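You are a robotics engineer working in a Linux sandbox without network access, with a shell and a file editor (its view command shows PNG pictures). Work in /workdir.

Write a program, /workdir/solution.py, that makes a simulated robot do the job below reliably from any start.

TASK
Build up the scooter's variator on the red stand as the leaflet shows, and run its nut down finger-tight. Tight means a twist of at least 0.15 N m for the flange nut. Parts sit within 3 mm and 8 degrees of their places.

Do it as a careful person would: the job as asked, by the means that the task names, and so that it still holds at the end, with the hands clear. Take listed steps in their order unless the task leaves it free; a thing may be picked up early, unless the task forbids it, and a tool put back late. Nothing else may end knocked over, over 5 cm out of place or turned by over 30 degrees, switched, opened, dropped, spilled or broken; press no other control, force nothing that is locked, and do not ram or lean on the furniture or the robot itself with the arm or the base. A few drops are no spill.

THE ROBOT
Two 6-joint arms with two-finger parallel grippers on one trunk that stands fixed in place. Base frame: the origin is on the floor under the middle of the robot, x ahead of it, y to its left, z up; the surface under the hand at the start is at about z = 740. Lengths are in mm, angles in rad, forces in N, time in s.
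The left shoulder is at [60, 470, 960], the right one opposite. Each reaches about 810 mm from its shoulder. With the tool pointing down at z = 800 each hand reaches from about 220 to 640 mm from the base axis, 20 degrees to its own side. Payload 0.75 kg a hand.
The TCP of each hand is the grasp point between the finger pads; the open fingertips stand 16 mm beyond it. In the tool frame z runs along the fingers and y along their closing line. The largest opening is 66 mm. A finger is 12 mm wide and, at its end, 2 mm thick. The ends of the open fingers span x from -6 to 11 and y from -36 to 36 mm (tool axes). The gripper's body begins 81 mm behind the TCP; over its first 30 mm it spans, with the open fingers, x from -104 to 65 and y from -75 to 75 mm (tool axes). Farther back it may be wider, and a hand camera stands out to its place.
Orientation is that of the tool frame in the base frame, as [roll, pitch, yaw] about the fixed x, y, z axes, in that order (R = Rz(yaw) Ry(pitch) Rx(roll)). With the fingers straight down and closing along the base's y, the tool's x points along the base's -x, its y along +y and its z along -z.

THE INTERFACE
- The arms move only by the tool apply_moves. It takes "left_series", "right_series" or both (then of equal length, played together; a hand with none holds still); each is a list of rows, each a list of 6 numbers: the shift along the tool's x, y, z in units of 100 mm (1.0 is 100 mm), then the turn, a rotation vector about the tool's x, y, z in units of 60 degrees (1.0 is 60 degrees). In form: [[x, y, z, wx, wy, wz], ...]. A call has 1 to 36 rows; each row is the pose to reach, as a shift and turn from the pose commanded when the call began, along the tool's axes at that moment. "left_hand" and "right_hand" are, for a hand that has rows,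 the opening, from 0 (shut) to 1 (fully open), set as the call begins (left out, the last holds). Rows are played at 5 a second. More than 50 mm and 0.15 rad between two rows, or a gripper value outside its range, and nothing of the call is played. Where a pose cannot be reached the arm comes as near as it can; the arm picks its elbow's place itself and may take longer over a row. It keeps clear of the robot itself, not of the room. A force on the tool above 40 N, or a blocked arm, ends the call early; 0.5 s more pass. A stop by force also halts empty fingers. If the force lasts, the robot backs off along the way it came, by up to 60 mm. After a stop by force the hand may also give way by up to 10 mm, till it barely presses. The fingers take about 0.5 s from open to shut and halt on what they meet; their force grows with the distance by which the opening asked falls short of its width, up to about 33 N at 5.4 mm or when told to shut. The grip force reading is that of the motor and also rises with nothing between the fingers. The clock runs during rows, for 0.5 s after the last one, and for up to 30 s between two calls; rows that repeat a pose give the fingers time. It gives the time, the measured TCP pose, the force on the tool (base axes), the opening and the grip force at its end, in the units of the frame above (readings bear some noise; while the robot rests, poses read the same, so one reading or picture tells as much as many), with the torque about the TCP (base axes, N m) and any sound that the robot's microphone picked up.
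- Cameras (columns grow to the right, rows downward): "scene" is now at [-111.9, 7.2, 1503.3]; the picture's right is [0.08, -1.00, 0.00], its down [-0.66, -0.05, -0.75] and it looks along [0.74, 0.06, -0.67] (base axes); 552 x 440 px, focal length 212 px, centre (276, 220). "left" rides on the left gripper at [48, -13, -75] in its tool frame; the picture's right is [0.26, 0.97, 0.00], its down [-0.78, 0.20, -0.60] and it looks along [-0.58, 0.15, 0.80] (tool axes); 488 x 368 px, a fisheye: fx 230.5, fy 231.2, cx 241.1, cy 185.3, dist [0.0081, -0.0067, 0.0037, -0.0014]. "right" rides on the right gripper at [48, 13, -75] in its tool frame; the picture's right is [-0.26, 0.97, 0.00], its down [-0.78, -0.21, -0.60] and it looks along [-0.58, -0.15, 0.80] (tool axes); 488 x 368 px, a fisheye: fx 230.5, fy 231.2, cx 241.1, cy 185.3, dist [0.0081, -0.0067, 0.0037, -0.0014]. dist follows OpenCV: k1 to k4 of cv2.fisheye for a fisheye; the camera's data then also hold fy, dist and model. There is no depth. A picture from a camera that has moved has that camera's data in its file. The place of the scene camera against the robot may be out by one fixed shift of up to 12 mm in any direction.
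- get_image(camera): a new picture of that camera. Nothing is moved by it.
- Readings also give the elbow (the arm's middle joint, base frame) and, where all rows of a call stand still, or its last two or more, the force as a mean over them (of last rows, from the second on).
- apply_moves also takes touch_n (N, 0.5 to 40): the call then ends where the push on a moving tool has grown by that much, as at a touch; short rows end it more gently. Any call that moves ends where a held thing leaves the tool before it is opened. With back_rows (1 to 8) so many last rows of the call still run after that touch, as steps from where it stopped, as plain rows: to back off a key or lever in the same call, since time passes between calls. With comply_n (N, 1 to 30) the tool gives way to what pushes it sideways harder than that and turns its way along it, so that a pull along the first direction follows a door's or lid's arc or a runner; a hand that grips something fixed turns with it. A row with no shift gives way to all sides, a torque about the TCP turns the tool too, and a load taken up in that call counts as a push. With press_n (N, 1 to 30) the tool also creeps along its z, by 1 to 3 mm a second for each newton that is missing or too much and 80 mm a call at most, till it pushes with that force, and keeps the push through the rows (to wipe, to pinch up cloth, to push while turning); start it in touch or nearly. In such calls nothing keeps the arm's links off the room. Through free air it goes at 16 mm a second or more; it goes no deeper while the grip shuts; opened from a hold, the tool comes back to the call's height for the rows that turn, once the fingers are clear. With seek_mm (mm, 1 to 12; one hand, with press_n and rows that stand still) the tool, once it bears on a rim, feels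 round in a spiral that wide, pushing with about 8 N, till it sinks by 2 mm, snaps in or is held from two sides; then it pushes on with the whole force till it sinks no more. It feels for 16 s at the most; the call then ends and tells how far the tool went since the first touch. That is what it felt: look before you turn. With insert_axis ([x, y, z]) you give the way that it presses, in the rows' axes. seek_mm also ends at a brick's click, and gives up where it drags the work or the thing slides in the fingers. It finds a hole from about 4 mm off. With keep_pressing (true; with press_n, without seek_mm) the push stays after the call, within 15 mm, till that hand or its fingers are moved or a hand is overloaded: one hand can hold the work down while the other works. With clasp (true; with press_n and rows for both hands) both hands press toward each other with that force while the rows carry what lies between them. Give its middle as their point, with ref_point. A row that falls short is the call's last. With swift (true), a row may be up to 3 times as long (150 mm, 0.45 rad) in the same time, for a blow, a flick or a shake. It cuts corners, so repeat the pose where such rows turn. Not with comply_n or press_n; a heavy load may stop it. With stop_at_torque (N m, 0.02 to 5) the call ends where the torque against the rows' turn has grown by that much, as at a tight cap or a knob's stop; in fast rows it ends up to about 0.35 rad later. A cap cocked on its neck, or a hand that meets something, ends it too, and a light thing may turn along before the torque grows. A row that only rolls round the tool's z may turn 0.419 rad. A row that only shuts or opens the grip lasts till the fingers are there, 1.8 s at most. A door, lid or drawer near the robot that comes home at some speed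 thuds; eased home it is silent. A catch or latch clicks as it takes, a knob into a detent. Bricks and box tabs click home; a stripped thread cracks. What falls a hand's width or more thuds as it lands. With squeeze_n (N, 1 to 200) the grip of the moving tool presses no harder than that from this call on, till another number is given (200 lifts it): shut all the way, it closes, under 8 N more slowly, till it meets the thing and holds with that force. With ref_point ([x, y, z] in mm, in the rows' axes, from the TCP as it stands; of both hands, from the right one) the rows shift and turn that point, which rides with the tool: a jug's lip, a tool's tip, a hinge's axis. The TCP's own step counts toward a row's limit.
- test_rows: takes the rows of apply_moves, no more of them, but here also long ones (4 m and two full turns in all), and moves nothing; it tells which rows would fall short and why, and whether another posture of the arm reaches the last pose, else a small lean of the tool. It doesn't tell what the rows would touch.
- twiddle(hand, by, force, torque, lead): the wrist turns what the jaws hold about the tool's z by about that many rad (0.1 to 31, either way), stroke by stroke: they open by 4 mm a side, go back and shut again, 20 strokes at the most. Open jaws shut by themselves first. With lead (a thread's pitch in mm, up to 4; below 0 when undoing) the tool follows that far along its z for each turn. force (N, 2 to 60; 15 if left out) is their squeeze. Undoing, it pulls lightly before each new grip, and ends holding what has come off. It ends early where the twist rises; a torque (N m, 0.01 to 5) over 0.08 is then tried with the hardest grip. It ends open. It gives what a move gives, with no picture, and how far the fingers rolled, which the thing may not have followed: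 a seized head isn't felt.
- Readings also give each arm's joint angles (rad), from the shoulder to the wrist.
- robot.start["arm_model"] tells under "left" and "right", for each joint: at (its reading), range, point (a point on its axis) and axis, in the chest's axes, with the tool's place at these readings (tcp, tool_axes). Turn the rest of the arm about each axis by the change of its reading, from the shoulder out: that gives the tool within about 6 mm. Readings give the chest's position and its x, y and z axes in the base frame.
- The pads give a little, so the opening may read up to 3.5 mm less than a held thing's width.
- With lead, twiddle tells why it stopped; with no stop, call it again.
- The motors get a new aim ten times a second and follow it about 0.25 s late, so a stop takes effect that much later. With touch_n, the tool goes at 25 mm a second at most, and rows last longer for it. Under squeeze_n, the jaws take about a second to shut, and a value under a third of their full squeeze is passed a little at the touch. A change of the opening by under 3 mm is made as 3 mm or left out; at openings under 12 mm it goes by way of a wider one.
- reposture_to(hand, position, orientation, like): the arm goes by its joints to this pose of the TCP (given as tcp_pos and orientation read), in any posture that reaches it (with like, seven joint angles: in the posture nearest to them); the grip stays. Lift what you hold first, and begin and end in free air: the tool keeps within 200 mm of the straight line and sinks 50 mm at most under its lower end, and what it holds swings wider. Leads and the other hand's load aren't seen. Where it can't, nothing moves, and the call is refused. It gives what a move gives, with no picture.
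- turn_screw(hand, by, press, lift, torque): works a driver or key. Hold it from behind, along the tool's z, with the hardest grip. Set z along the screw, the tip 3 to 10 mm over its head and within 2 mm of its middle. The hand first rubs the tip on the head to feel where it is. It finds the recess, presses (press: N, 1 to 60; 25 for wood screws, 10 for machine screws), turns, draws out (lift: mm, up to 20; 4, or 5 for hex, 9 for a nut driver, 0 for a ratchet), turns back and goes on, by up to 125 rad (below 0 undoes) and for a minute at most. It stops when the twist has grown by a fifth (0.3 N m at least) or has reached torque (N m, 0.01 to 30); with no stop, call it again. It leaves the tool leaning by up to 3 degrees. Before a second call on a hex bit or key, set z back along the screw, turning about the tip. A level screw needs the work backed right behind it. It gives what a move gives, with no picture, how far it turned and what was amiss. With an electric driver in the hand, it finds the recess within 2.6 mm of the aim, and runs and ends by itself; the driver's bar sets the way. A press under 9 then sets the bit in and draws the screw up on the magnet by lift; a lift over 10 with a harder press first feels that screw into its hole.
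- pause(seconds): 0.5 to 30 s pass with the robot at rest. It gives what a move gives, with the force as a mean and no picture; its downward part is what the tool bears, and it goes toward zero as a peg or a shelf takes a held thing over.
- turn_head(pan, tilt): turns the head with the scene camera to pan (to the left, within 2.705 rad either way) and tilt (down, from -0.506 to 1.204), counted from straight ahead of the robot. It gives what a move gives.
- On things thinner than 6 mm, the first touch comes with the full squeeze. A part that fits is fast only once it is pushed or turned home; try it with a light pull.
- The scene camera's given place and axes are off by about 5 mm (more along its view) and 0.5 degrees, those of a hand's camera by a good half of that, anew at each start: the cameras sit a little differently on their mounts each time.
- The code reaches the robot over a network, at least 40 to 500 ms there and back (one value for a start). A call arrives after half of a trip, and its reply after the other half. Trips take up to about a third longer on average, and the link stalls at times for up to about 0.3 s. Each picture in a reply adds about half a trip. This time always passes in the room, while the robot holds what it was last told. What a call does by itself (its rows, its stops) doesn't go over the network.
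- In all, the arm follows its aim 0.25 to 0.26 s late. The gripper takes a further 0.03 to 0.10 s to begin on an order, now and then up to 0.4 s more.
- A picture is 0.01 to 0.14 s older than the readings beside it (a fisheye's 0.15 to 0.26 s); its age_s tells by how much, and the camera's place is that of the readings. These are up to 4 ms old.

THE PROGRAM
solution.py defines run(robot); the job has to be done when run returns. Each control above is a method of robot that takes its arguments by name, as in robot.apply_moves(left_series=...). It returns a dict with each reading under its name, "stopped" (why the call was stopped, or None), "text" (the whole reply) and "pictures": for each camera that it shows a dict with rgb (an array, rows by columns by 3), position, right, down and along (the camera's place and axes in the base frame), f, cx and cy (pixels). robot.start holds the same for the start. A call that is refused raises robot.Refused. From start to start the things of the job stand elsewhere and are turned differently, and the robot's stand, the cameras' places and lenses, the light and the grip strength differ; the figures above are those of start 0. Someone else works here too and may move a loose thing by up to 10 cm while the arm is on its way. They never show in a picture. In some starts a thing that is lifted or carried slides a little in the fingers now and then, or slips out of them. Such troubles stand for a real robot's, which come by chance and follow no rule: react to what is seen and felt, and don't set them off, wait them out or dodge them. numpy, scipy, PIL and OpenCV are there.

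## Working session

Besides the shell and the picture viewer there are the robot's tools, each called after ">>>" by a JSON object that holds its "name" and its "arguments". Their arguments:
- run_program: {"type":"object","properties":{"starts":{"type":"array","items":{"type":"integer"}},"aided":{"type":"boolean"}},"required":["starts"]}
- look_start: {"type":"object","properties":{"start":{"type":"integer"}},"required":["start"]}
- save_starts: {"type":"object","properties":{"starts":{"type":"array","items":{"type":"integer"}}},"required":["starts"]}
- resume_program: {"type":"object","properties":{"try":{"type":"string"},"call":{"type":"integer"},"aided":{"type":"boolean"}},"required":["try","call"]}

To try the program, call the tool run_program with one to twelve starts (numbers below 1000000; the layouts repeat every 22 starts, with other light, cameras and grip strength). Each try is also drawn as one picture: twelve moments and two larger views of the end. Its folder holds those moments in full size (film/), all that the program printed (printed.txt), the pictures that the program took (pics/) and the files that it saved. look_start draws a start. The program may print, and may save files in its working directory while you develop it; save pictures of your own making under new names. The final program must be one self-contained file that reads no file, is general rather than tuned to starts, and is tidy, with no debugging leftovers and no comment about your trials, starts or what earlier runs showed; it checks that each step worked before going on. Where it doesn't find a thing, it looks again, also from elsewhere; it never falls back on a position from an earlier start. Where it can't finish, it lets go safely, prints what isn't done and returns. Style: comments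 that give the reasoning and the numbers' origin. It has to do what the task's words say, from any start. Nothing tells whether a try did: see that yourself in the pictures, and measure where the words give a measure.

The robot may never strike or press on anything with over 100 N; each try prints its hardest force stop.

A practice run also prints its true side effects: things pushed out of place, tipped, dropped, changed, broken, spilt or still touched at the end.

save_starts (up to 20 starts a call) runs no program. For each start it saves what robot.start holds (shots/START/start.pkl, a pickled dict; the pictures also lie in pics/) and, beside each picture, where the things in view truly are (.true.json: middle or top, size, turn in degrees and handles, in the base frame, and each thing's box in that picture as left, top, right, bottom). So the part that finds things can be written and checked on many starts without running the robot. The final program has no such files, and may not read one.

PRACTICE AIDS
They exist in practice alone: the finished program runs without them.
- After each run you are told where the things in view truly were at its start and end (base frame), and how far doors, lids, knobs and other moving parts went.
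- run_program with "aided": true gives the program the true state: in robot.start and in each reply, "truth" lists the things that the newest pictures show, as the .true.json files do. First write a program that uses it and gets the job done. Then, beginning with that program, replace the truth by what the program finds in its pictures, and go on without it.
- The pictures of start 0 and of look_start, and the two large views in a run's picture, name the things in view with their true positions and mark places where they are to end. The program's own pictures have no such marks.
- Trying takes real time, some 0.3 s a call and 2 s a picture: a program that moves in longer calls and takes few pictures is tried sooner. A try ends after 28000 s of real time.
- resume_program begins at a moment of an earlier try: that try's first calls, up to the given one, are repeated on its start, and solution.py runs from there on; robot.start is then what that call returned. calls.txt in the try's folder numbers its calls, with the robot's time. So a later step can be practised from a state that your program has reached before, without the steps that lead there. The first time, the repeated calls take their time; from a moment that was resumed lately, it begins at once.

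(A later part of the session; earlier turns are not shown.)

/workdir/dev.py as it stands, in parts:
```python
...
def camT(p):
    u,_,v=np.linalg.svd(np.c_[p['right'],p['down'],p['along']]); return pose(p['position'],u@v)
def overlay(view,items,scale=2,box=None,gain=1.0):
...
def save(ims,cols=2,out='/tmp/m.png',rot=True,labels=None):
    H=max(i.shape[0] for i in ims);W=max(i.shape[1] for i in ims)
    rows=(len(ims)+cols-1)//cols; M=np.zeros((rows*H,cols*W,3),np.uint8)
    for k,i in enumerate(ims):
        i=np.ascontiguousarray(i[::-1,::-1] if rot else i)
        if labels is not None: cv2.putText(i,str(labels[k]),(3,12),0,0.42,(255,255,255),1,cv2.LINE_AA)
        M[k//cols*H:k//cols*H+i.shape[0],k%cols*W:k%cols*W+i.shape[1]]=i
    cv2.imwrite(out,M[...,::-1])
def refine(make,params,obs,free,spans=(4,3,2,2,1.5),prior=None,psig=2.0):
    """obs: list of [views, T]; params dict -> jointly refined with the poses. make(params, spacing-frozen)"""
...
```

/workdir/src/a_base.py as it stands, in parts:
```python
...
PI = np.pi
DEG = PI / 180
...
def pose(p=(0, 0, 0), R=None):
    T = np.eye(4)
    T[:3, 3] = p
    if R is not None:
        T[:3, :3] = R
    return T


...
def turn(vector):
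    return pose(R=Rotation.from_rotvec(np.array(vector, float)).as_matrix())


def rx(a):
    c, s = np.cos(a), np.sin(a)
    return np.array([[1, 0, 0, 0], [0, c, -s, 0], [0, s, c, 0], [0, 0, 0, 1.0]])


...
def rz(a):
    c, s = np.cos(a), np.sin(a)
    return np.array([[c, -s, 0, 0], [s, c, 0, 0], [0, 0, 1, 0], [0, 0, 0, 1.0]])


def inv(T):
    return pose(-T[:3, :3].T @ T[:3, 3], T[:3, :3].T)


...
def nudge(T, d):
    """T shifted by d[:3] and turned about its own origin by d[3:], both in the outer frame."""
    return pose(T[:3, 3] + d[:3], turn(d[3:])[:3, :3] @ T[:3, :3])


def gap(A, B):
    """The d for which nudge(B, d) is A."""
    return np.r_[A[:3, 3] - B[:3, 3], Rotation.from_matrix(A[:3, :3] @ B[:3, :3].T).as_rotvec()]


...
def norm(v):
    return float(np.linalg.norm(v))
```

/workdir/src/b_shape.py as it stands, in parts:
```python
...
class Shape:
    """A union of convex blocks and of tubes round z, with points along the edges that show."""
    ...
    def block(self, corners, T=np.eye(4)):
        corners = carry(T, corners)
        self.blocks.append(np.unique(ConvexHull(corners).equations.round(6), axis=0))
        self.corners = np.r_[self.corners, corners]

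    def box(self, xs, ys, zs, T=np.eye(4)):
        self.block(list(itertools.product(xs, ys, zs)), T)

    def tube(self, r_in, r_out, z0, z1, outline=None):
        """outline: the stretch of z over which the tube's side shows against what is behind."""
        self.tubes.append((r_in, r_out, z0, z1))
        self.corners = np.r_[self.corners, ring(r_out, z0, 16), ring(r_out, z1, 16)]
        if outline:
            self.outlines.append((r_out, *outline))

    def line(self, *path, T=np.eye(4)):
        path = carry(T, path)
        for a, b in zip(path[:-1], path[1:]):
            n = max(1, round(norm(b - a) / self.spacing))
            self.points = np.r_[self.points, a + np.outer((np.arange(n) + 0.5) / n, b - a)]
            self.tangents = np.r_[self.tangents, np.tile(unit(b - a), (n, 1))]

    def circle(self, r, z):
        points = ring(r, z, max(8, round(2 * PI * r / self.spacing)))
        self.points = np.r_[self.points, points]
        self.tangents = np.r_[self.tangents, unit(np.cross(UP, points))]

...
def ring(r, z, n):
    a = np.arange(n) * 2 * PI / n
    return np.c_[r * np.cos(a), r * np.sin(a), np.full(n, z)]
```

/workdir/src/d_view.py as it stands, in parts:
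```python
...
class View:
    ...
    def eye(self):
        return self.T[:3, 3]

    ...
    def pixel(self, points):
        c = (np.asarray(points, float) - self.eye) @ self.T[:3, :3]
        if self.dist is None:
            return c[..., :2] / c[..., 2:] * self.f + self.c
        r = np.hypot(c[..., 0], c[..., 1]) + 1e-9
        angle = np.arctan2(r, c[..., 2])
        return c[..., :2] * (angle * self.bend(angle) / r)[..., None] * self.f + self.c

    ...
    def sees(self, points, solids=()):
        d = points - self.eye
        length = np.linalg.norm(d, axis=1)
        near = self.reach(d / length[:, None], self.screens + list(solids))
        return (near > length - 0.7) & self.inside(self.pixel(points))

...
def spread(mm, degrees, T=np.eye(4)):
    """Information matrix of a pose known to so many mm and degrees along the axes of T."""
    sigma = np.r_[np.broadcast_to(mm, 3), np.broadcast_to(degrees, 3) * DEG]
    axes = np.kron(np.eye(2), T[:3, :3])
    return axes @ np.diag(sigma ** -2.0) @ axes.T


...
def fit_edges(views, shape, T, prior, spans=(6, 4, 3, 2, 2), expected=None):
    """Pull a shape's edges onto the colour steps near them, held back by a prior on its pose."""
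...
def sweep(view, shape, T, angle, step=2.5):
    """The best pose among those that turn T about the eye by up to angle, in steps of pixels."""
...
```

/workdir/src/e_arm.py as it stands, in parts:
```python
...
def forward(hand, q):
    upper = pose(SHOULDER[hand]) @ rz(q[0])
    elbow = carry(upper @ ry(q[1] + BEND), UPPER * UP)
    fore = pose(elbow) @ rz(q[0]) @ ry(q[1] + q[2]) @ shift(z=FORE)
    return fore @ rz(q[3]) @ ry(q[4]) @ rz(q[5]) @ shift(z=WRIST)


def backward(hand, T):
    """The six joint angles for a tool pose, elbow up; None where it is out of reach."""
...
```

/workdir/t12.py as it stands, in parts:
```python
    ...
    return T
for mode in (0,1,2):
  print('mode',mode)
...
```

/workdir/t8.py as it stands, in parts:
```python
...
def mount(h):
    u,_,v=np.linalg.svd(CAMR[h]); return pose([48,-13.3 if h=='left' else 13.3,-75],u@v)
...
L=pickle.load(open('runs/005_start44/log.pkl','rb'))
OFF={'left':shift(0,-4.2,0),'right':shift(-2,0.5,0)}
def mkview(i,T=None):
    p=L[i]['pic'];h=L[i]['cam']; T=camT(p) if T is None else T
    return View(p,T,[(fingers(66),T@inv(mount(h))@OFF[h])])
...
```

```bash
cd /workdir; cat >> t12.py <<'EOF'
    if mode==1 and (run,h) in(('010_start24','left'),('010_start24','right')):
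        for p,r in list(zip(P,e))[:20]:
            Tr=p['C']@inv(mount(h)); q=backward(h,Tr); x=s.x
            S=nudge(p['S'],np.r_[x[12:14],0,0,0,x[14]*DEG]); Ct=S@inv(p['fT'])@p['C']; Tt=Ct@inv(nudge(np.eye(4),np.r_[x[6:9],x[9:12]*DEG])@mount(h))
            qt=backward(h,Tt)
            print('   ',q.round(1),(r*[1,1,1,57,57,57]).round(1),((qt-q)/DEG).round(1) if qt is not None else None,'%.2f'%p['agree'])
EOF
sed -i 's/for mode in (0,1,2)/for mode in (1,)/' t12.py; python3 t12.py
```

```text
mode 1
010_start66 left chi 1.12 rms [0.31 0.46 0.78 0.24 0.15 0.09] 
   dq [-0.68  0.34 -0.13  2.11  0.22  2.16] mount [ 0.9  -2.3  -1.53  0.05 -0.17  0.02] S [-0.2   0.29 -0.3 ] sag [-0.09 -0.56 -0.11] base [0. 0. 0. 0. 0.]
010_start66 right chi 1.20 rms [0.25 1.44 0.93 0.12 0.09 0.08] 
   dq [-0.1  -0.77  0.69  1.39 -1.04  1.75] mount [-0.46 -0.04  3.2  -0.3  -0.07  0.02] S [ 0.33  2.56 -0.08] sag [ 0.33 -0.47  0.12] base [0. 0. 0. 0. 0.]
010_start24 left chi 2.27 rms [0.82 2.81 1.48 0.52 0.28 0.29] 
   dq [ 0.77 -1.43  1.26 -2.39 -0.37 -0.25] mount [ 1.79  0.11 -0.3  -0.06  0.19  0.  ] S [-0.1   0.14 -0.13] sag [ 0.88 -1.56  0.01] base [0. 0. 0. 0. 0.]
    [-0.9  0.6  1.1  0.   1.4  0.1] [ 0.5 -0.4 -0.3  0.4  0.2 -0.4] [ 0.8 -0.4 -0.3 -2.3  0.8  0.2] 0.68
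    [-0.9  0.2  1.8  0.1  0.9  0.4] [-0.7  0.2  1.  -0.7  0.1 -0.3] [ 1.4 -2.   2.3 -3.3 -1.5  1. ] 0.65
    [-0.8  0.5  1.3  0.   1.3  0.3] [ 0.4 -0.2 -0.9  0.6 -0.1  0.3] [ 0.3 -0.7  0.2 -1.9  0.5 -1.2] 0.68
    [-0.3  0.4  1.5 -0.3  0.9  2. ] [ 0.5  6.8  4.3 -0.6 -0.4  0.5] [ 1.9 -2.9  3.7 -3.6 -1.5  1.3] 0.63
    [-0.8  0.7  0.9  0.   1.5  0.5] [-0.1  0.6  0.9  0.2  0.2 -0. ] [ 0.9 -0.7  0.1 -2.4  0.5 -0.1] 0.69
    [-0.8  0.1  1.9 -0.1  0.7  0.2] [-2.   1.7  1.1 -0.5  0.7 -0.5] [ 2.1 -2.   1.6 -4.7  0.1  2.9] 0.61
    [-0.8  0.9  0.6 -0.   1.6  0.4] [ 0.   0.7  0.6  0.1  0.3 -0. ] [ 0.9 -0.2 -0.5 -2.5  0.8 -0.2] 0.67
    [-0.2  0.2  1.7 -0.6  0.9  2.3] [-0.6  8.8  4.5  0.2 -0.6  0.8] [ 1.5 -4.   3.6 -2.2 -0.8 -0.2] 0.62
    [-1.   0.7  1.   0.   1.5 -0.3] [-1.8 -0.1  1.3  0.3  0.1  0.1] [ 0.5 -0.7 -0.  -2.3  0.7 -0.6] 0.69
    [-0.7  0.2  1.8 -0.   0.6  1.4] [ 0.3  0.2  0.9 -1.1 -0.3 -0. ] [ 1.4 -1.9  3.  -4.4 -2.5  1.8] 0.62
    [-0.6  0.4  1.3  0.   1.4  1.2] [ 0.1  2.8  3.3 -0.2 -0.3  0.4] [ 0.9 -2.4  2.6 -2.4 -1.  -0.5] 0.65
    [-0.8  0.1  2.   0.2  0.6  0.4] [-0.4  1.7  1.  -0.1 -0.6  0.3] [ 0.2 -2.2  2.5 -1.  -1.1 -2.1] 0.65
    [-0.7  0.4  1.3  0.   1.4  0.7] [ 0.2  3.6  0.6  0.5 -0.2 -0.2] [ 0.8 -1.5  1.  -1.9  0.1 -0.2] 0.63
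    [-0.7  0.8  1.  -0.6  1.   2.2] [-0.4 -1.9  0.5 -0.4  0.3 -0.3] [ 1.  -0.6  0.6 -3.1  0.2  0.3] 0.73
    [-0.8  1.   0.6  0.   1.6  0.2] [-0.3 -0.1  0.6 -0.2 -0.   0. ] [ 0.8 -1.3  1.8 -2.5 -0.8 -0.2] 0.71
    [-0.5 -0.   1.9 -0.2  0.9  0.7] [-3.1  8.5  0.1  2.1  0.7  0.8] [-0.8 -2.1 -1.5  1.   3.7 -4.8] 0.63
    [-0.9  0.7  1.1  0.   1.4  0.1] [ 0.1 -1.5 -0.7 -0.2  0.3 -0.2] [ 1.  -0.7  0.6 -2.8 -0.1  0.2] 0.67
    [-0.7  0.1  2.  -0.5  0.6  0.9] [-0.3  0.3  0.4 -0.6 -0.2 -0.1] [ 1.3 -1.9  2.4 -4.6 -1.2  2.3] 0.67
    [-0.9  0.9  0.9  0.   1.1 -0.1] [-0.6 -0.6 -0.1  0.  -0.  -0.1] [ 0.7 -0.9  1.1 -2.4 -0.3 -0.3] 0.74
    [-0.9  0.9  0.9  0.   1.1 -0.1] [ 0.1 -0.2  0.  -0.   0.  -0. ] [ 0.8 -0.9  1.  -2.4 -0.3 -0.2] 0.69
010_start24 right chi 1.16 rms [0.46 0.5  0.49 0.28 0.17 0.1 ] 
   dq [-0.33  0.08  0.03  0.88  0.3  -4.91] mount [-0.95 -0.49 -0.96  0.05 -0.21 -0.02] S [-0.17 -0.12 -0.27] sag [-0.01 -0.24 -0.31] base [0. 0. 0. 0. 0.]
    [0.9 0.4 1.2 0.  1.5 0. ] [-0.3 -0.2 -0.1 -0.1  0.1  0.1] [-0.4  0.2 -0.3  0.9  0.6 -5. ] 0.86
    [0.4 0.3 1.8 0.6 0.7 0.2] [-0.1 -1.  -0.  -0.4  0.2  0.1] [-0.2  0.2 -0.6  0.1  0.8 -4.1] 0.83
    [ 0.7  0.6  1.  -0.   1.6  1.4] [-0.  -0.7  0.1 -0.5 -0.1 -0. ] [-0.   0.5 -0.7  0.5  0.9 -4.6] 0.90
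    [ 0.7 -0.   2.1  0.   0.8 -0.3] [-1.1 -1.1  0.8 -0.  -0.3  0.2] [-0.3 -0.4  0.7  0.8 -0.1 -5.1] 0.77
    [ 0.7  1.   0.5 -0.   1.6  2.4] [0.1 0.  0.1 0.1 0.4 0.1] [-0.5  1.1 -1.9  1.1  1.5 -5.1] 0.84
    [ 0.5  0.5  1.5  0.2  0.8 -2.2] [ 0.1 -0.2  0.5 -0.3  0.1  0.1] [-0.2  0.2 -0.5  0.5  0.8 -4.6] 0.88
    [ 0.6  0.1  1.8  0.   1.2 -0.8] [-1.3 -0.8  1.1  0.2  0.1  0.2] [-0.7 -0.1  0.2  1.1  0.4 -5.6] 0.83
    [ 0.7  0.5  1.2  0.   1.4 -0.1] [-0.1  0.1 -0.3 -0.   0.1  0.1] [-0.4  0.3 -0.4  1.   0.6 -5. ] 0.86
    [ 0.8  0.7  0.9 -0.   1.6  0.3] [ 0.1 -0.1  0.2 -0.2  0.1  0.1] [-0.3  0.5 -0.8  0.8  0.9 -4.9] 0.86
    [ 1.1  0.7  0.9 -0.1  1.4  1.1] [-0.5  0.4  0.8 -0.1  0.3  0. ] [-0.4  0.5 -1.   1.   1.1 -5. ] 0.81
    [ 0.5  0.7  0.8  0.   1.6 -2. ] [-0.  -0.2  0.8 -0.2  0.   0.1] [-0.2  0.4 -0.9  0.7  0.9 -4.8] 0.87
    [ 0.2  0.5  1.5  0.4  1.  -2. ] [ 0.4  1.5  0.8  1.1 -0.  -0.2] [-0.9  0.4  0.8  2.8 -0.4 -6.6] 0.81
    [ 1.1  0.5  1.3 -0.   1.3  0.9] [ 0.   0.4 -0.1 -0.1  0.1  0.1] [-0.3  0.2 -0.2  0.9  0.5 -5. ] 0.81
    [ 0.3  0.   2.1  0.5  0.9 -1.2] [-1.  -0.5  0.7  0.3  0.3  0.3] [-1.   0.4 -0.4  1.5  1.1 -6. ] 0.82
    [ 1.   0.5  1.2 -0.   1.4  0.6] [-0.5 -0.2  0.8 -0.4 -0.2  0.2] [ 0.   0.2 -0.1  0.4  0.5 -4.6] 0.84
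    [ 1.   0.5  1.5 -0.3  0.9 -1. ] [-0.   0.1 -0.  -0.3  0.2  0. ] [-0.3  0.4 -0.6  0.8  0.8 -5. ] 0.88
    [ 0.6  0.8  0.6  0.   1.7 -2.2] [-0.1  0.1 -0.2 -0.1  0.1  0. ] [-0.3  0.5 -0.8  0.9  0.8 -4.9] 0.88
    [ 0.4  0.3  1.6  0.7  1.  -1.9] [-0.1 -0.2  0.6 -0.3  0.1 -0.1] [-0.1  0.1 -0.3  0.6  0.4 -4.3] 0.85
    [ 0.7  0.6  1.3 -0.   1.2  2.8] [ 0.2 -0.1 -0.4 -0.2 -0.2 -0. ] [-0.2  0.1  0.   0.6  0.3 -4.6] 0.91
    [ 0.7  0.7  1.2 -0.   1.3  2.8] [-0.1 -0.2 -0.2 -0.  -0.1 -0. ] [-0.3 -0.   0.3  0.8  0.1 -4.8] 0.90
```

```bash
cd /workdir; cat > crop.py <<'EOF'
import cv2,numpy as np
def crop(f,x,y,r,size=380,gain=1.3):
    im=cv2.imread(f)[::-1,::-1]; im=cv2.copyMakeBorder(im,60,60,60,60,0); x=int(x)+60;y=int(y)+60
    return np.clip(cv2.resize(im[y-r:y+r,x-r:x+r],(size,size),interpolation=cv2.INTER_CUBIC)*gain,0,255).astype(np.uint8)
if __name__=='__main__':
    P='runs/005_start44/pics/'
    c=[('003_left',120/1.8,430/1.8,20),('003_left',192/1.8,615/1.8,22),('011_left',66/1.8,398/1.8,20),('011_left',90/1.8,588/1.8,26),('013_left',58/1.8,375/1.8,20),
       ('017_left',185/1.8,400/1.8,20),('017_left',445/1.8,398/1.8,22),('019_left',450/1.8,377/1.8,24),('019_left',240/1.8,617/1.8,24),('021_left',444/1.8,358/1.8,24),
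       ('042_right',(1596-1268)/1.3,(762-478)/1.3,26),('039_right',(940-634)/1.3,(740-478)/1.3,40),('039_right',(920-634)/1.3,(810-478)/1.3,40),('026_left',(1095-878)/1.8,(1075-662)/1.8,45),('026_left',(1115-878)/1.8,(1222-662)/1.8,34)]
    ims=[crop(P+f+'.png',x,y,r) for f,x,y,r in c]
    cv2.imwrite('/tmp/m.png',np.vstack([np.hstack(ims[i:i+5]) for i in (0,5,10)]))
EOF
python3 crop.py; ls runs/004_start0/pics | grep png | tr '\n' ' '
```

```text
000_left.png 000_right.png 000_scene.png 003_left.png 006_left.png 008_left.png 011_left.png 013_left.png 015_left.png 018_left.png 020_left.png 023_left.png 025_left.png 027_left.png 030_scene.png 
```

View /tmp/m.png

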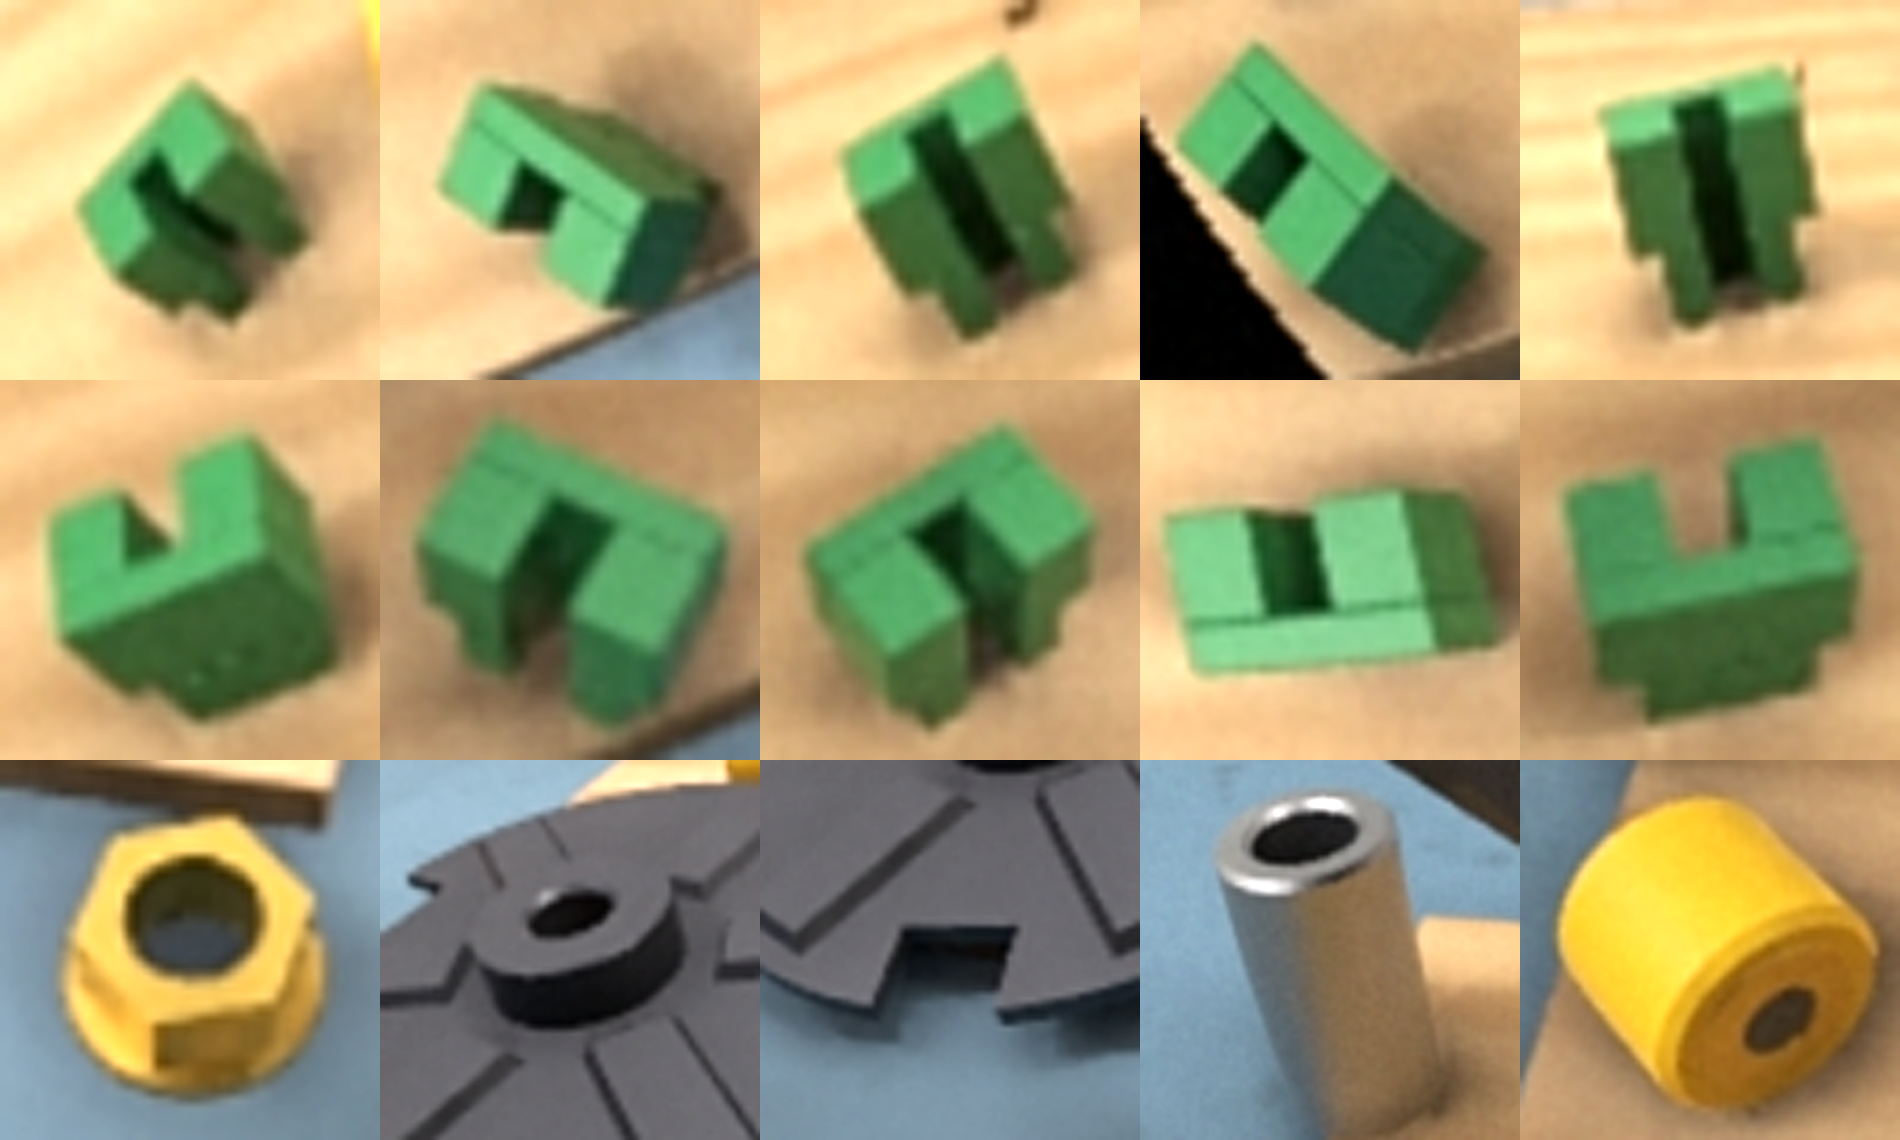

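```bash
cd /workdir; cat > t13.py <<'EOF'
from t8 import *
gs=dict(x0=-6,x1=6,cw=10,fw=7,gw=2.6,gx=-2.5,z0=-9.5,z1=9.5,zc=-2)
def slide(g):
    s=Shape(1.5)
    x0,x1,cw,fw,gw,gx,z0,z1,zc=[g[k] for k in 'x0 x1 cw fw gw gx z0 z1 zc'.split()]
    s.box((x0,gx),(-gw,gw),(z0,z1))
    for d in(1,-1):
        s.box((x0,x1),(d*gw,d*cw),(zc,z1)); s.box((x0,x1),(d*gw,d*fw),(z0,zc))
        for x in (x0,x1): s.line((x,d*gw,z1),(x,d*cw,z1),(x,d*cw,zc),(x,d*fw,zc),(x,d*fw,z0),(x,d*gw,z0))
        s.line((x1,d*gw,z0),(x1,d*gw,z1))
        for y,z in((cw,z1),(cw,zc),(fw,z0)): s.line((x0,d*y,z),(x1,d*y,z))
        for z in(z0,z1): s.line((gx,d*gw,z),(x1,d*gw,z))
    for z in (z0,z1):
        for x in(x0,gx): s.line((x,-gw,z),(x,gw,z))
    return s
def corrected(i):
    C=camT(L[i]['pic']); h=L[i]['cam']; q=backward(h,C@inv(mount(h)))
    dq={'left':[-0.3,0,0,2.2,0,2.6],'right':[0,0,0,0,0,0]}[h]
    return forward(h,q+np.array(dq)*DEG)@inv(OFF[h])@mount(h)
if __name__=='__main__':
    obs=[];ims=[]
    for i in (0,2,3,4,5,6,7):
        v=mkview(i,corrected(i))
        for c,yaw in (((439,194,758),127),((546,206,758),-161),((481,294,758),1)):
            if not v.sees(np.array([c],float))[0] or norm(v.eye-c)>200: continue
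            best=None
            for flip in (0,):
                T,sc=sweep(v,slide(gs),pose(c)@rz((yaw+flip)*DEG),7*DEG,1.5)
                f=fit_edges([v],slide(gs),T,spread(4,2),spans=(4,3,3,2,2))
                if best is None or f.agree>best.agree: best=f; bf=flip
            print(i,c,bf,'%.2f'%best.agree,best.count,gap(best.T,pose(c)@rz((yaw+bf)*DEG))*[1,1,1,57,57,57])
            if best.agree>0.4 and best.count>70: obs.append([[v],best.T])
    gs=refine(slide,gs,obs,['x1','fw','gw','gx','z0','zc'],spans=(3,2,2,1.5,1.5),prior=spread(3,2))
    save([overlay(o[0][0],[(slide(gs),o[1])],7,box=(o[0][0].pixel(o[1][:3,3]),24)) for o in obs[:10]],5)
EOF
python3 t13.py
```

```text
3 (439, 194, 758) 0 0.94 74 [ 5.37  3.45  2.05  1.76 -1.65 -0.21]
5 (439, 194, 758) 0 0.85 140 [ 4.49  2.26  0.32 -0.58 -1.8   0.14]
5 (481, 294, 758) 0 0.92 119 [ 6.52  4.16 -0.66  0.95 -2.29  0.52]
6 (546, 206, 758) 0 0.82 139 [ 5.    3.8  -0.64  0.04 -1.56 -0.7 ]
6 (481, 294, 758) 0 0.97 93 [ 3.95  5.75 -0.09  1.08 -1.31 -0.97]
7 (481, 294, 758) 0 0.98 121 [ 3.85  3.79  0.31 -0.89 -2.   -0.52]
x1=5.97(0.11), fw=7.16(0.11), gw=2.80(0.06), gx=-2.17(0.12), z0=-8.93(0.36), zc=-1.71(0.31) agree 0.92
```

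View /tmp/m.png

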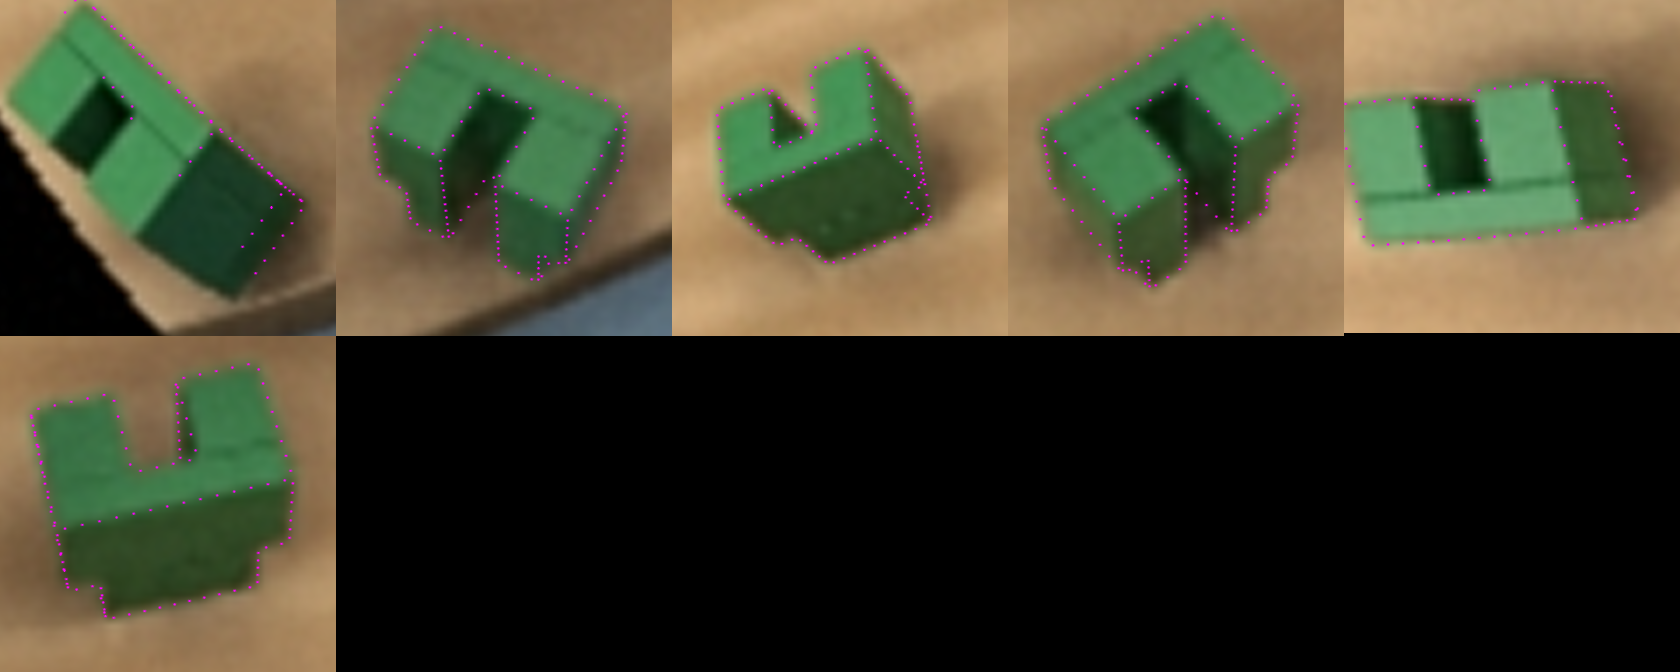

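```bash
cd /workdir; cat > t14.py <<'EOF'
from t13 import *
gp=dict(R=54,ze=-4,zb=-6.5,hr=12,zh=6.5,zi=-0.5,br=6.5,nw=8,nr=43,p0=20,p1=50,pw=7,pz0=0.3,pz1=-2.3)
def plate(g):
    s=Shape(2.5); R,ze,hr,zh,zi,nw,nr=[g[k] for k in 'R ze hr zh zi nw nr'.split()]
    zr=lambda r: zi+(ze-zi)*(r-hr)/(R-hr)
    s.tube(g['br'],hr,zi-3,zh,outline=(1,5)); s.circle(hr,zh); s.circle(g['br'],zh); s.circle(hr,zi)
    a0=np.arcsin(nw/R); xe=R*np.cos(a0)
    for k in range(3):
        T=rz(k*2*PI/3); a=np.linspace(a0,2*PI/3-a0,41); arc=np.c_[R*np.cos(a),R*np.sin(a),np.full(41,ze)]
        s.line(*arc,T=T)
        s.line((xe,-nw,ze),(nr,-nw,zr(nr)),(nr,nw,zr(nr)),(xe,nw,ze),T=T)
        s.block(np.r_[arc[::5]-[0,0,0.3],arc[::5]*[1,1,0]+[0,0,g['zb']],[(0,nw,-4),(0,nw,-6)]]*[.99,.99,1],T)
    for k in range(6):
        T=rz((30+60*k)*DEG); p0,p1,pw=g['p0'],g['p1'],g['pw']
        s.line((p0,pw,g['pz0']),(p1,pw,g['pz1']),(p1,-pw,g['pz1']),(p0,-pw,g['pz0']),(p0,pw,g['pz0']),T=T)
    return s
if __name__=='__main__':
    obs=[]
    for i in (10,11,12,13,14):
        v=mkview(i,corrected(i)); best=None
        for tilt in range(0,360,45):
          for yaw in (68,72,76):
            T0=pose((465,-132,761))@turn(9*DEG*np.array([np.cos(tilt*DEG),np.sin(tilt*DEG),0]))@rz(yaw*DEG)
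            T,sc=sweep(v,plate(gp),T0,7*DEG,2.5)
            if best is None or sc>best[1]: best=(T,sc,tilt,yaw)
        f=fit_edges([v],plate(gp),best[0],spread(10,8),spans=(6,6,4,4,3,3,2,2)); print(i,best[1:],f.agree,f.T[:3,2:].T); obs.append([[v],f.T])
    gp=refine(plate,gp,obs,[k for k in gp if k not in('R','zh','zb')],spans=(4,3,3,2,2,1.5,1.5),prior=spread(5,4))
    save([overlay(o[0][0],[(plate(gp),o[1])],3,box=(o[0][0].pixel(o[1][:3,3]),90),gain=1.4) for o in obs],3)
EOF
python3 t14.py
```

```text
10 (np.float64(0.46427361624087454), 315, 76) 0.7831125 [[  -0.17    0.01    0.99]
 [ 468.01 -136.88  768.21]]
11 (np.float64(0.4509166100199282), 315, 76) 0.6912005 [[  -0.17    0.02    0.98]
 [ 465.57 -135.83  765.6 ]]
12 (np.float64(0.4775628081852552), 225, 72) 0.69921046 [[  -0.17    0.04    0.98]
 [ 466.84 -133.46  765.7 ]]
13 (np.float64(0.3807632389693222), 315, 76) 0.6353451 [[  -0.16    0.01    0.99]
 [ 467.26 -136.84  764.71]]
14 (np.float64(0.36693970162567896), 270, 72) 0.4204927 [[  -0.17    0.01    0.99]
 [ 462.05 -130.79  759.72]]
ze=-3.44(0.21), hr=13.76(0.06), zi=-1.46(0.65), br=6.99(0.07), nw=7.34(0.06), nr=41.38(0.09), p0=20.80(0.07), p1=50.09(0.07), pw=6.84(0.03), pz0=-2.08(0.24), pz1=-2.29(0.23) agree 0.82
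```

View /tmp/m.png

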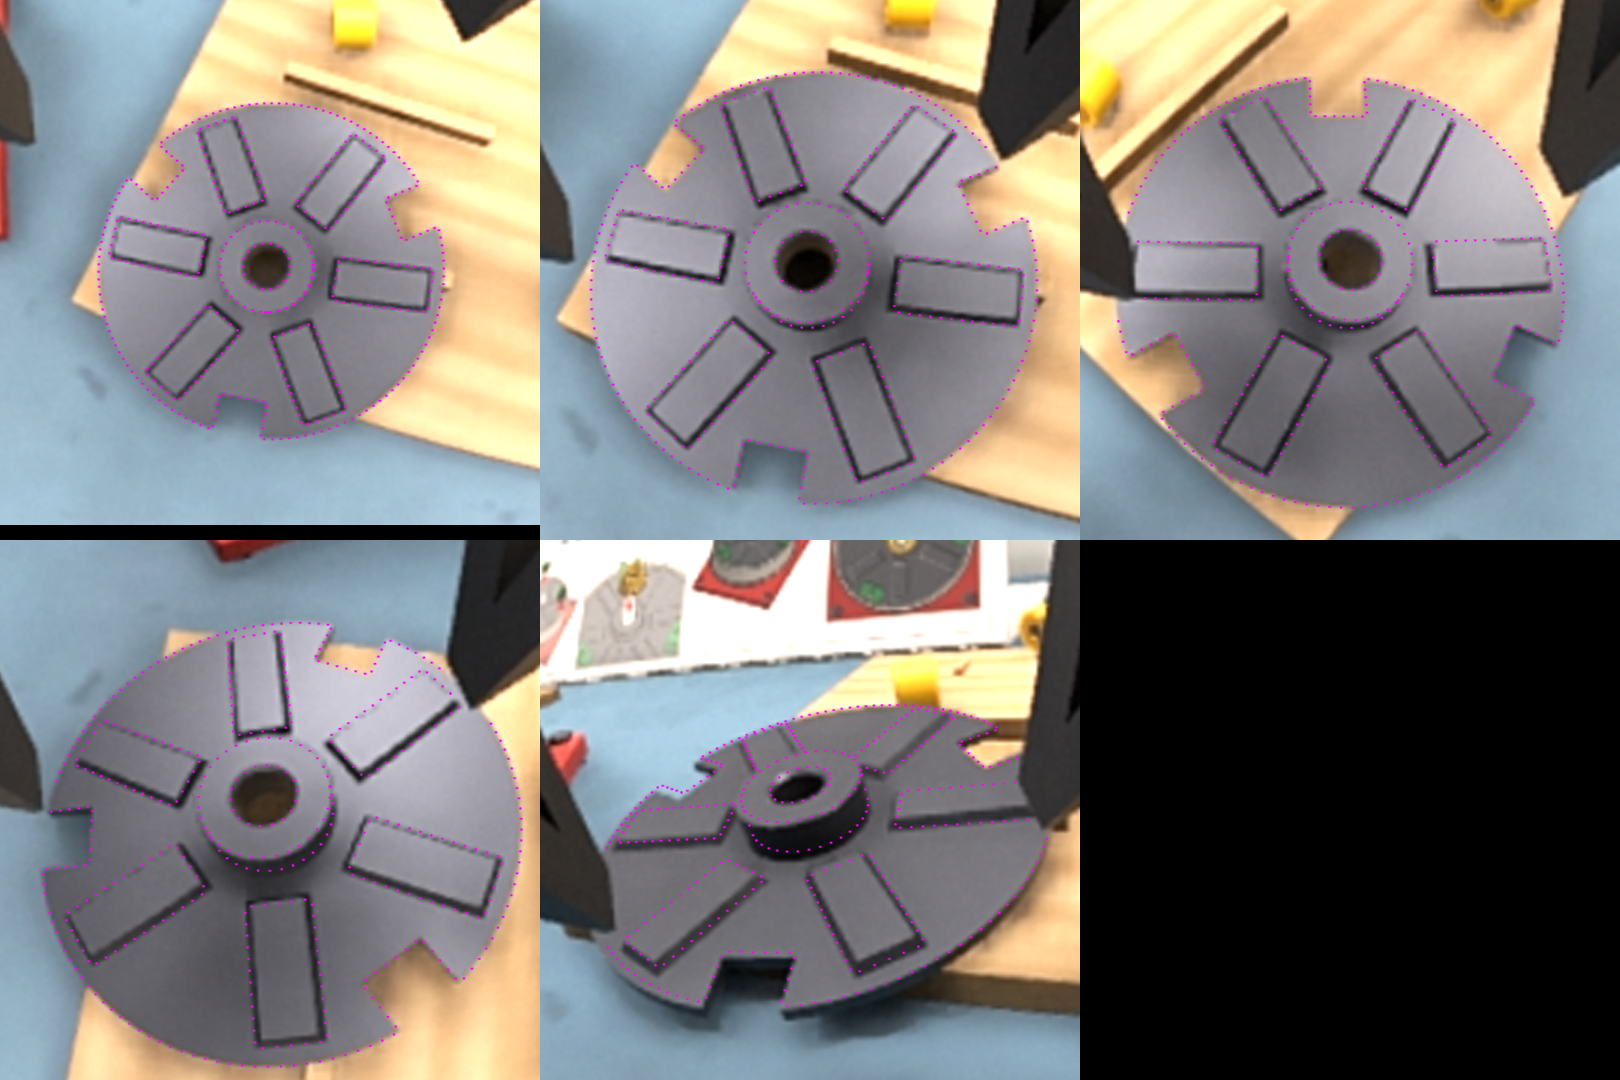

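```bash
cd /workdir; cat > t15.py <<'EOF'
from t14 import *
def roller(g):
    s=Shape(1.5); s.tube(0,g['R'],-g['h']+g['c'],g['h']-g['c'],outline=(-5.5,5.5)); s.tube(0,g['R']-g['c'],-g['h'],g['h'])
    for d in(1,-1): s.circle(g['R']-g['c2'],d*(g['h']-g['c3'])); s.circle(g['core'],d*g['h'])
    return s
def nut(g):
    s=Shape(1.5); s.tube(g['b'],g['R'],-6.5,g['zf']); s.circle(g['R'],g['zf']); s.circle(g['R'],-6.5); s.circle(g['b'],6.5)
    top=ring(g['c'],g['zt'],6); bot=ring(g['c'],g['zf2'],6); s.block(np.r_[top,bot]); s.line(*top,top[0]); s.line(*bot,bot[0])
    for a,b in zip(top,bot): s.line(a,b)
    return s
def boss(g):
    s=Shape(2); s.tube(g['b'],g['R'],-19.5,19.5,outline=(-17,17))
    for d in(1,-1): s.circle(g['R'],d*g['h']); s.circle(g['b'],d*g['hb'])
    return s
gr=dict(R=10,h=7.5,c=1,c2=0.3,c3=0.3,core=3.5); gn=dict(R=12.5,zf=-4,zf2=-3.8,b=6,c=10.4,zt=6.5); gb=dict(R=11,b=6.5,h=19.4,hb=19.4)
ims=[]
def go(make,g,cases,free,r):
    obs=[]
    for i,T0 in cases:
        v=mkview(i,corrected(i)); T,sc=sweep(v,make(g),T0,6*DEG,1.5)
        f=fit_edges([v],make(g),T,spread(4,4),spans=(4,3,3,2,2)); print(i,'%.2f %.2f'%(sc,f.agree),f.count,gap(f.T,T0)*[1,1,1,57,57,57]); obs.append([[v],f.T])
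    g=refine(make,g,obs,free,spans=(3,2,2,1.5,1.5),prior=spread(2,3),psig=1)
    ims.extend(overlay(o[0][0],[(make(g),o[1])],320/(2*r),box=(o[0][0].pixel(o[1][:3,3]),r)) for o in obs)
R=lambda c,y:pose(c)@rz(y*DEG)@rx(PI/2)
go(roller,gr,[(9,R((572,357,759),140)),(6,R((547,168,759),-88)),(11,R((485,-241,759),159)),(14,R((485,-241,759),159)),(13,R((563,-128,759),19))],['c2','c3','core'],32)
go(nut,gn,[(15,pose((412,-284,746.5))@rz(a*DEG)) for a in (170,200)],['zf','zf2','b','c','zt'],32)
go(boss,gb,[(9,pose((611,372,768.5))),(6,pose((611,372,768.5))),(8,pose((611,372,768.5)))],['b','h'],50)
save(ims,5)
EOF
python3 t15.py
```

```text
9 0.77 0.82 85 [ 2.36  5.15  1.97  3.01 -1.76  0.21]
6 0.66 0.92 79 [ 3.01  4.17  1.99  0.98 -3.72  0.99]
11 0.52 0.73 76 [ 7.49 -1.78  1.88 -3.1  -1.26  1.43]
14 0.50 0.84 75 [ 3.3   4.19  0.77 -0.62  0.27  2.7 ]
13 0.54 0.77 75 [ 1.84  1.69 -1.58  0.02 -0.48 -1.38]
c2=1.11(0.09), c3=0.08(0.06), core=3.21(0.11) agree 0.91
15 0.73 0.75 176 [ 0.15 -2.03  3.7   1.28 -3.09  3.87]
15 0.60 0.58 162 [ 1.39 -2.23  1.24 -2.81 -3.04 -4.14]
zf=-3.57(0.43), zf2=-4.24(0.57), b=6.08(0.09), c=10.74(0.11), zt=6.53(0.30) agree 0.70
9 0.56 0.63 106 [ 2.91  5.23  1.13 -0.3  -0.1   1.13]
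6 0.62 0.84 106 [ 6.18  6.31 -0.26  0.81 -1.53 -0.07]
8 0.60 0.78 106 [ 4.64  5.01  0.07  0.11 -1.97  1.5 ]
b=6.06(0.14), h=19.23(0.20) agree 0.87
```

View /tmp/m.png

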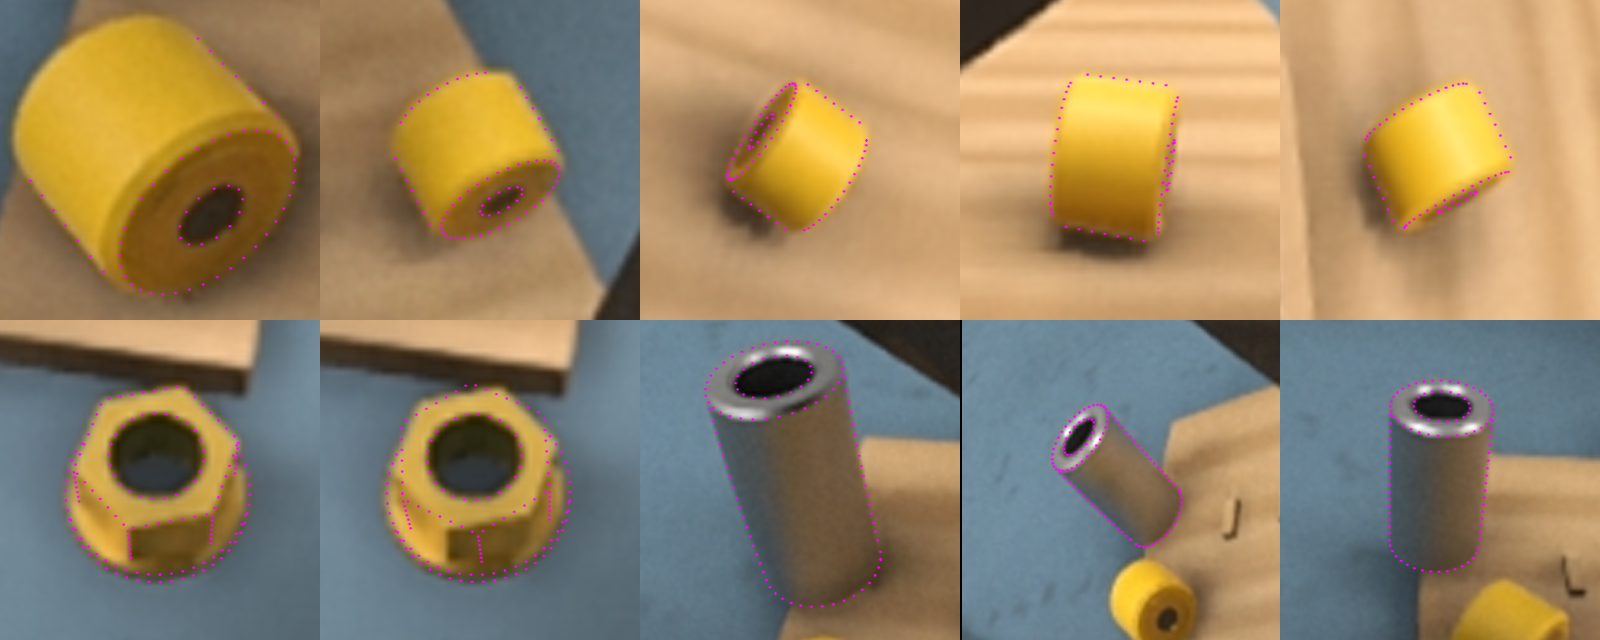

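```bash
cd /workdir; cat > t16.py <<'EOF'
from dev import *
import collections
st=collections.defaultdict(list); crops=collections.defaultdict(list)
for s in list(range(24))+[44]:
    d=pickle.load(open(f'shots/{s}/start.pkl','rb'))
    for h in ('left','right','scene'):
        rgb=d['pictures'][h]['rgb'].astype(np.float32); l=np.log(rgb+8); uv=np.dstack([l[...,0]-l[...,1],l[...,2]-l[...,1]])
        blue=(uv[...,1]-uv[...,0]>0.25)&(rgb[...,2]>60); m=np.median(uv[blue],0); br=np.median(rgb[blue][:,1]); st[h[0]=='s','mat'].append([*m,br])
        wood=(uv[...,0]-m[0]>0.35)&(uv[...,1]-m[1]<-0.35)&(rgb[...,0]>100); st[h[0]=='s','wood'].append([*(np.median(uv[wood],0)-m),np.median(rgb[wood][:,1])/br])
        for t in json.load(open(f'shots/{s}/pics/000_{h}.true.json'))['things']:
            if 'box' not in t: continue
            x0,y0,x1,y1=map(int,t['box']); n=t['name'][:5]
            if n in('rolle','flang','slide','ramp ') and x0>0 and y0>0:
                a=uv[y0:y1+1,x0:x1+1].reshape(-1,2)-m; g=rgb[y0:y1+1,x0:x1+1,1].ravel()
                key={'rolle':a[:,1],'flang':a[:,1],'slide':a[:,0]+a[:,1],'ramp ':np.abs(a-[0.27,-0.1]).sum(1)}[n]; k=np.argsort(key)[:max(2,len(key)//5)]
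                st[h[0]=='s',n].append([*np.median(a[k],0),np.median(g[k])/br])
            if h!='scene' and n in('steel','flang'):
                c=((x0+x1)//2+30,(y0+y1)//2+30); im=cv2.copyMakeBorder(d['pictures'][h]['rgb'],30,30,30,30,0)
                crops[n].append(cv2.resize(im[c[1]-20:c[1]+20,c[0]-20:c[0]+20],(140,140),interpolation=cv2.INTER_CUBIC))
for k,v in sorted(st.items()): print(k,len(v),*np.percentile(v,[5,50,95],axis=0))
save(crops['steel'][:33]+crops['flang'][:22],11)
EOF
python3 t16.py
```

```text
(False, 'flang') 37 [ 0.33 -1.35  0.57] [ 0.48 -1.07  0.66] [ 0.54 -0.79  0.79]
(False, 'mat') 50 [ -0.29   0.06 114.15] [ -0.21   0.09 144.  ] [ -0.18   0.14 166.55]
(False, 'ramp ') 48 [ 0.18 -0.09  0.47] [ 0.2  -0.06  0.61] [ 0.22 -0.05  0.94]
(False, 'rolle') 183 [ 0.31 -1.36  0.69] [ 0.42 -1.13  1.04] [ 0.5  -0.79  1.38]
(False, 'slide') 108 [nan nan nan] [nan nan nan] [nan nan nan]
(False, 'wood') 50 [ 0.36 -0.42  1.12] [ 0.38 -0.4   1.24] [ 0.4  -0.39  1.29]
(True, 'flang') 15 [ 0.41 -1.81  0.38] [ 0.52 -1.1   0.59] [ 0.66 -0.96  0.71]
(True, 'mat') 25 [-0.34  0.06 81.6 ] [ -0.23   0.1  127.  ] [ -0.2    0.41 153.  ]
(True, 'ramp ') 25 [ 0.21 -0.43  0.51] [ 0.22 -0.08  0.59] [ 0.38 -0.06  1.04]
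(True, 'rolle') 19 [ 0.33 -1.83  0.43] [ 0.44 -1.08  0.87] [ 0.54 -0.8   1.15]
(True, 'slide') 11 [-0.77 -1.3   0.33] [-0.19 -0.77  0.64] [-0.02 -0.53  1.02]
(True, 'wood') 25 [ 0.38 -0.57  1.17] [ 0.4  -0.43  1.25] [ 0.45 -0.4   1.98]
numpy/_core/fromnumeric.py:3860: RuntimeWarning: Mean of empty slice.
  return _methods._mean(a, axis=axis, dtype=dtype,
numpy/_core/_methods.py:136: RuntimeWarning: invalid value encountered in divide
  ret = um.true_divide(
numpy/_core/_methods.py:144: RuntimeWarning: invalid value encountered in divide
  ret = ret.dtype.type(ret / rcount)
```

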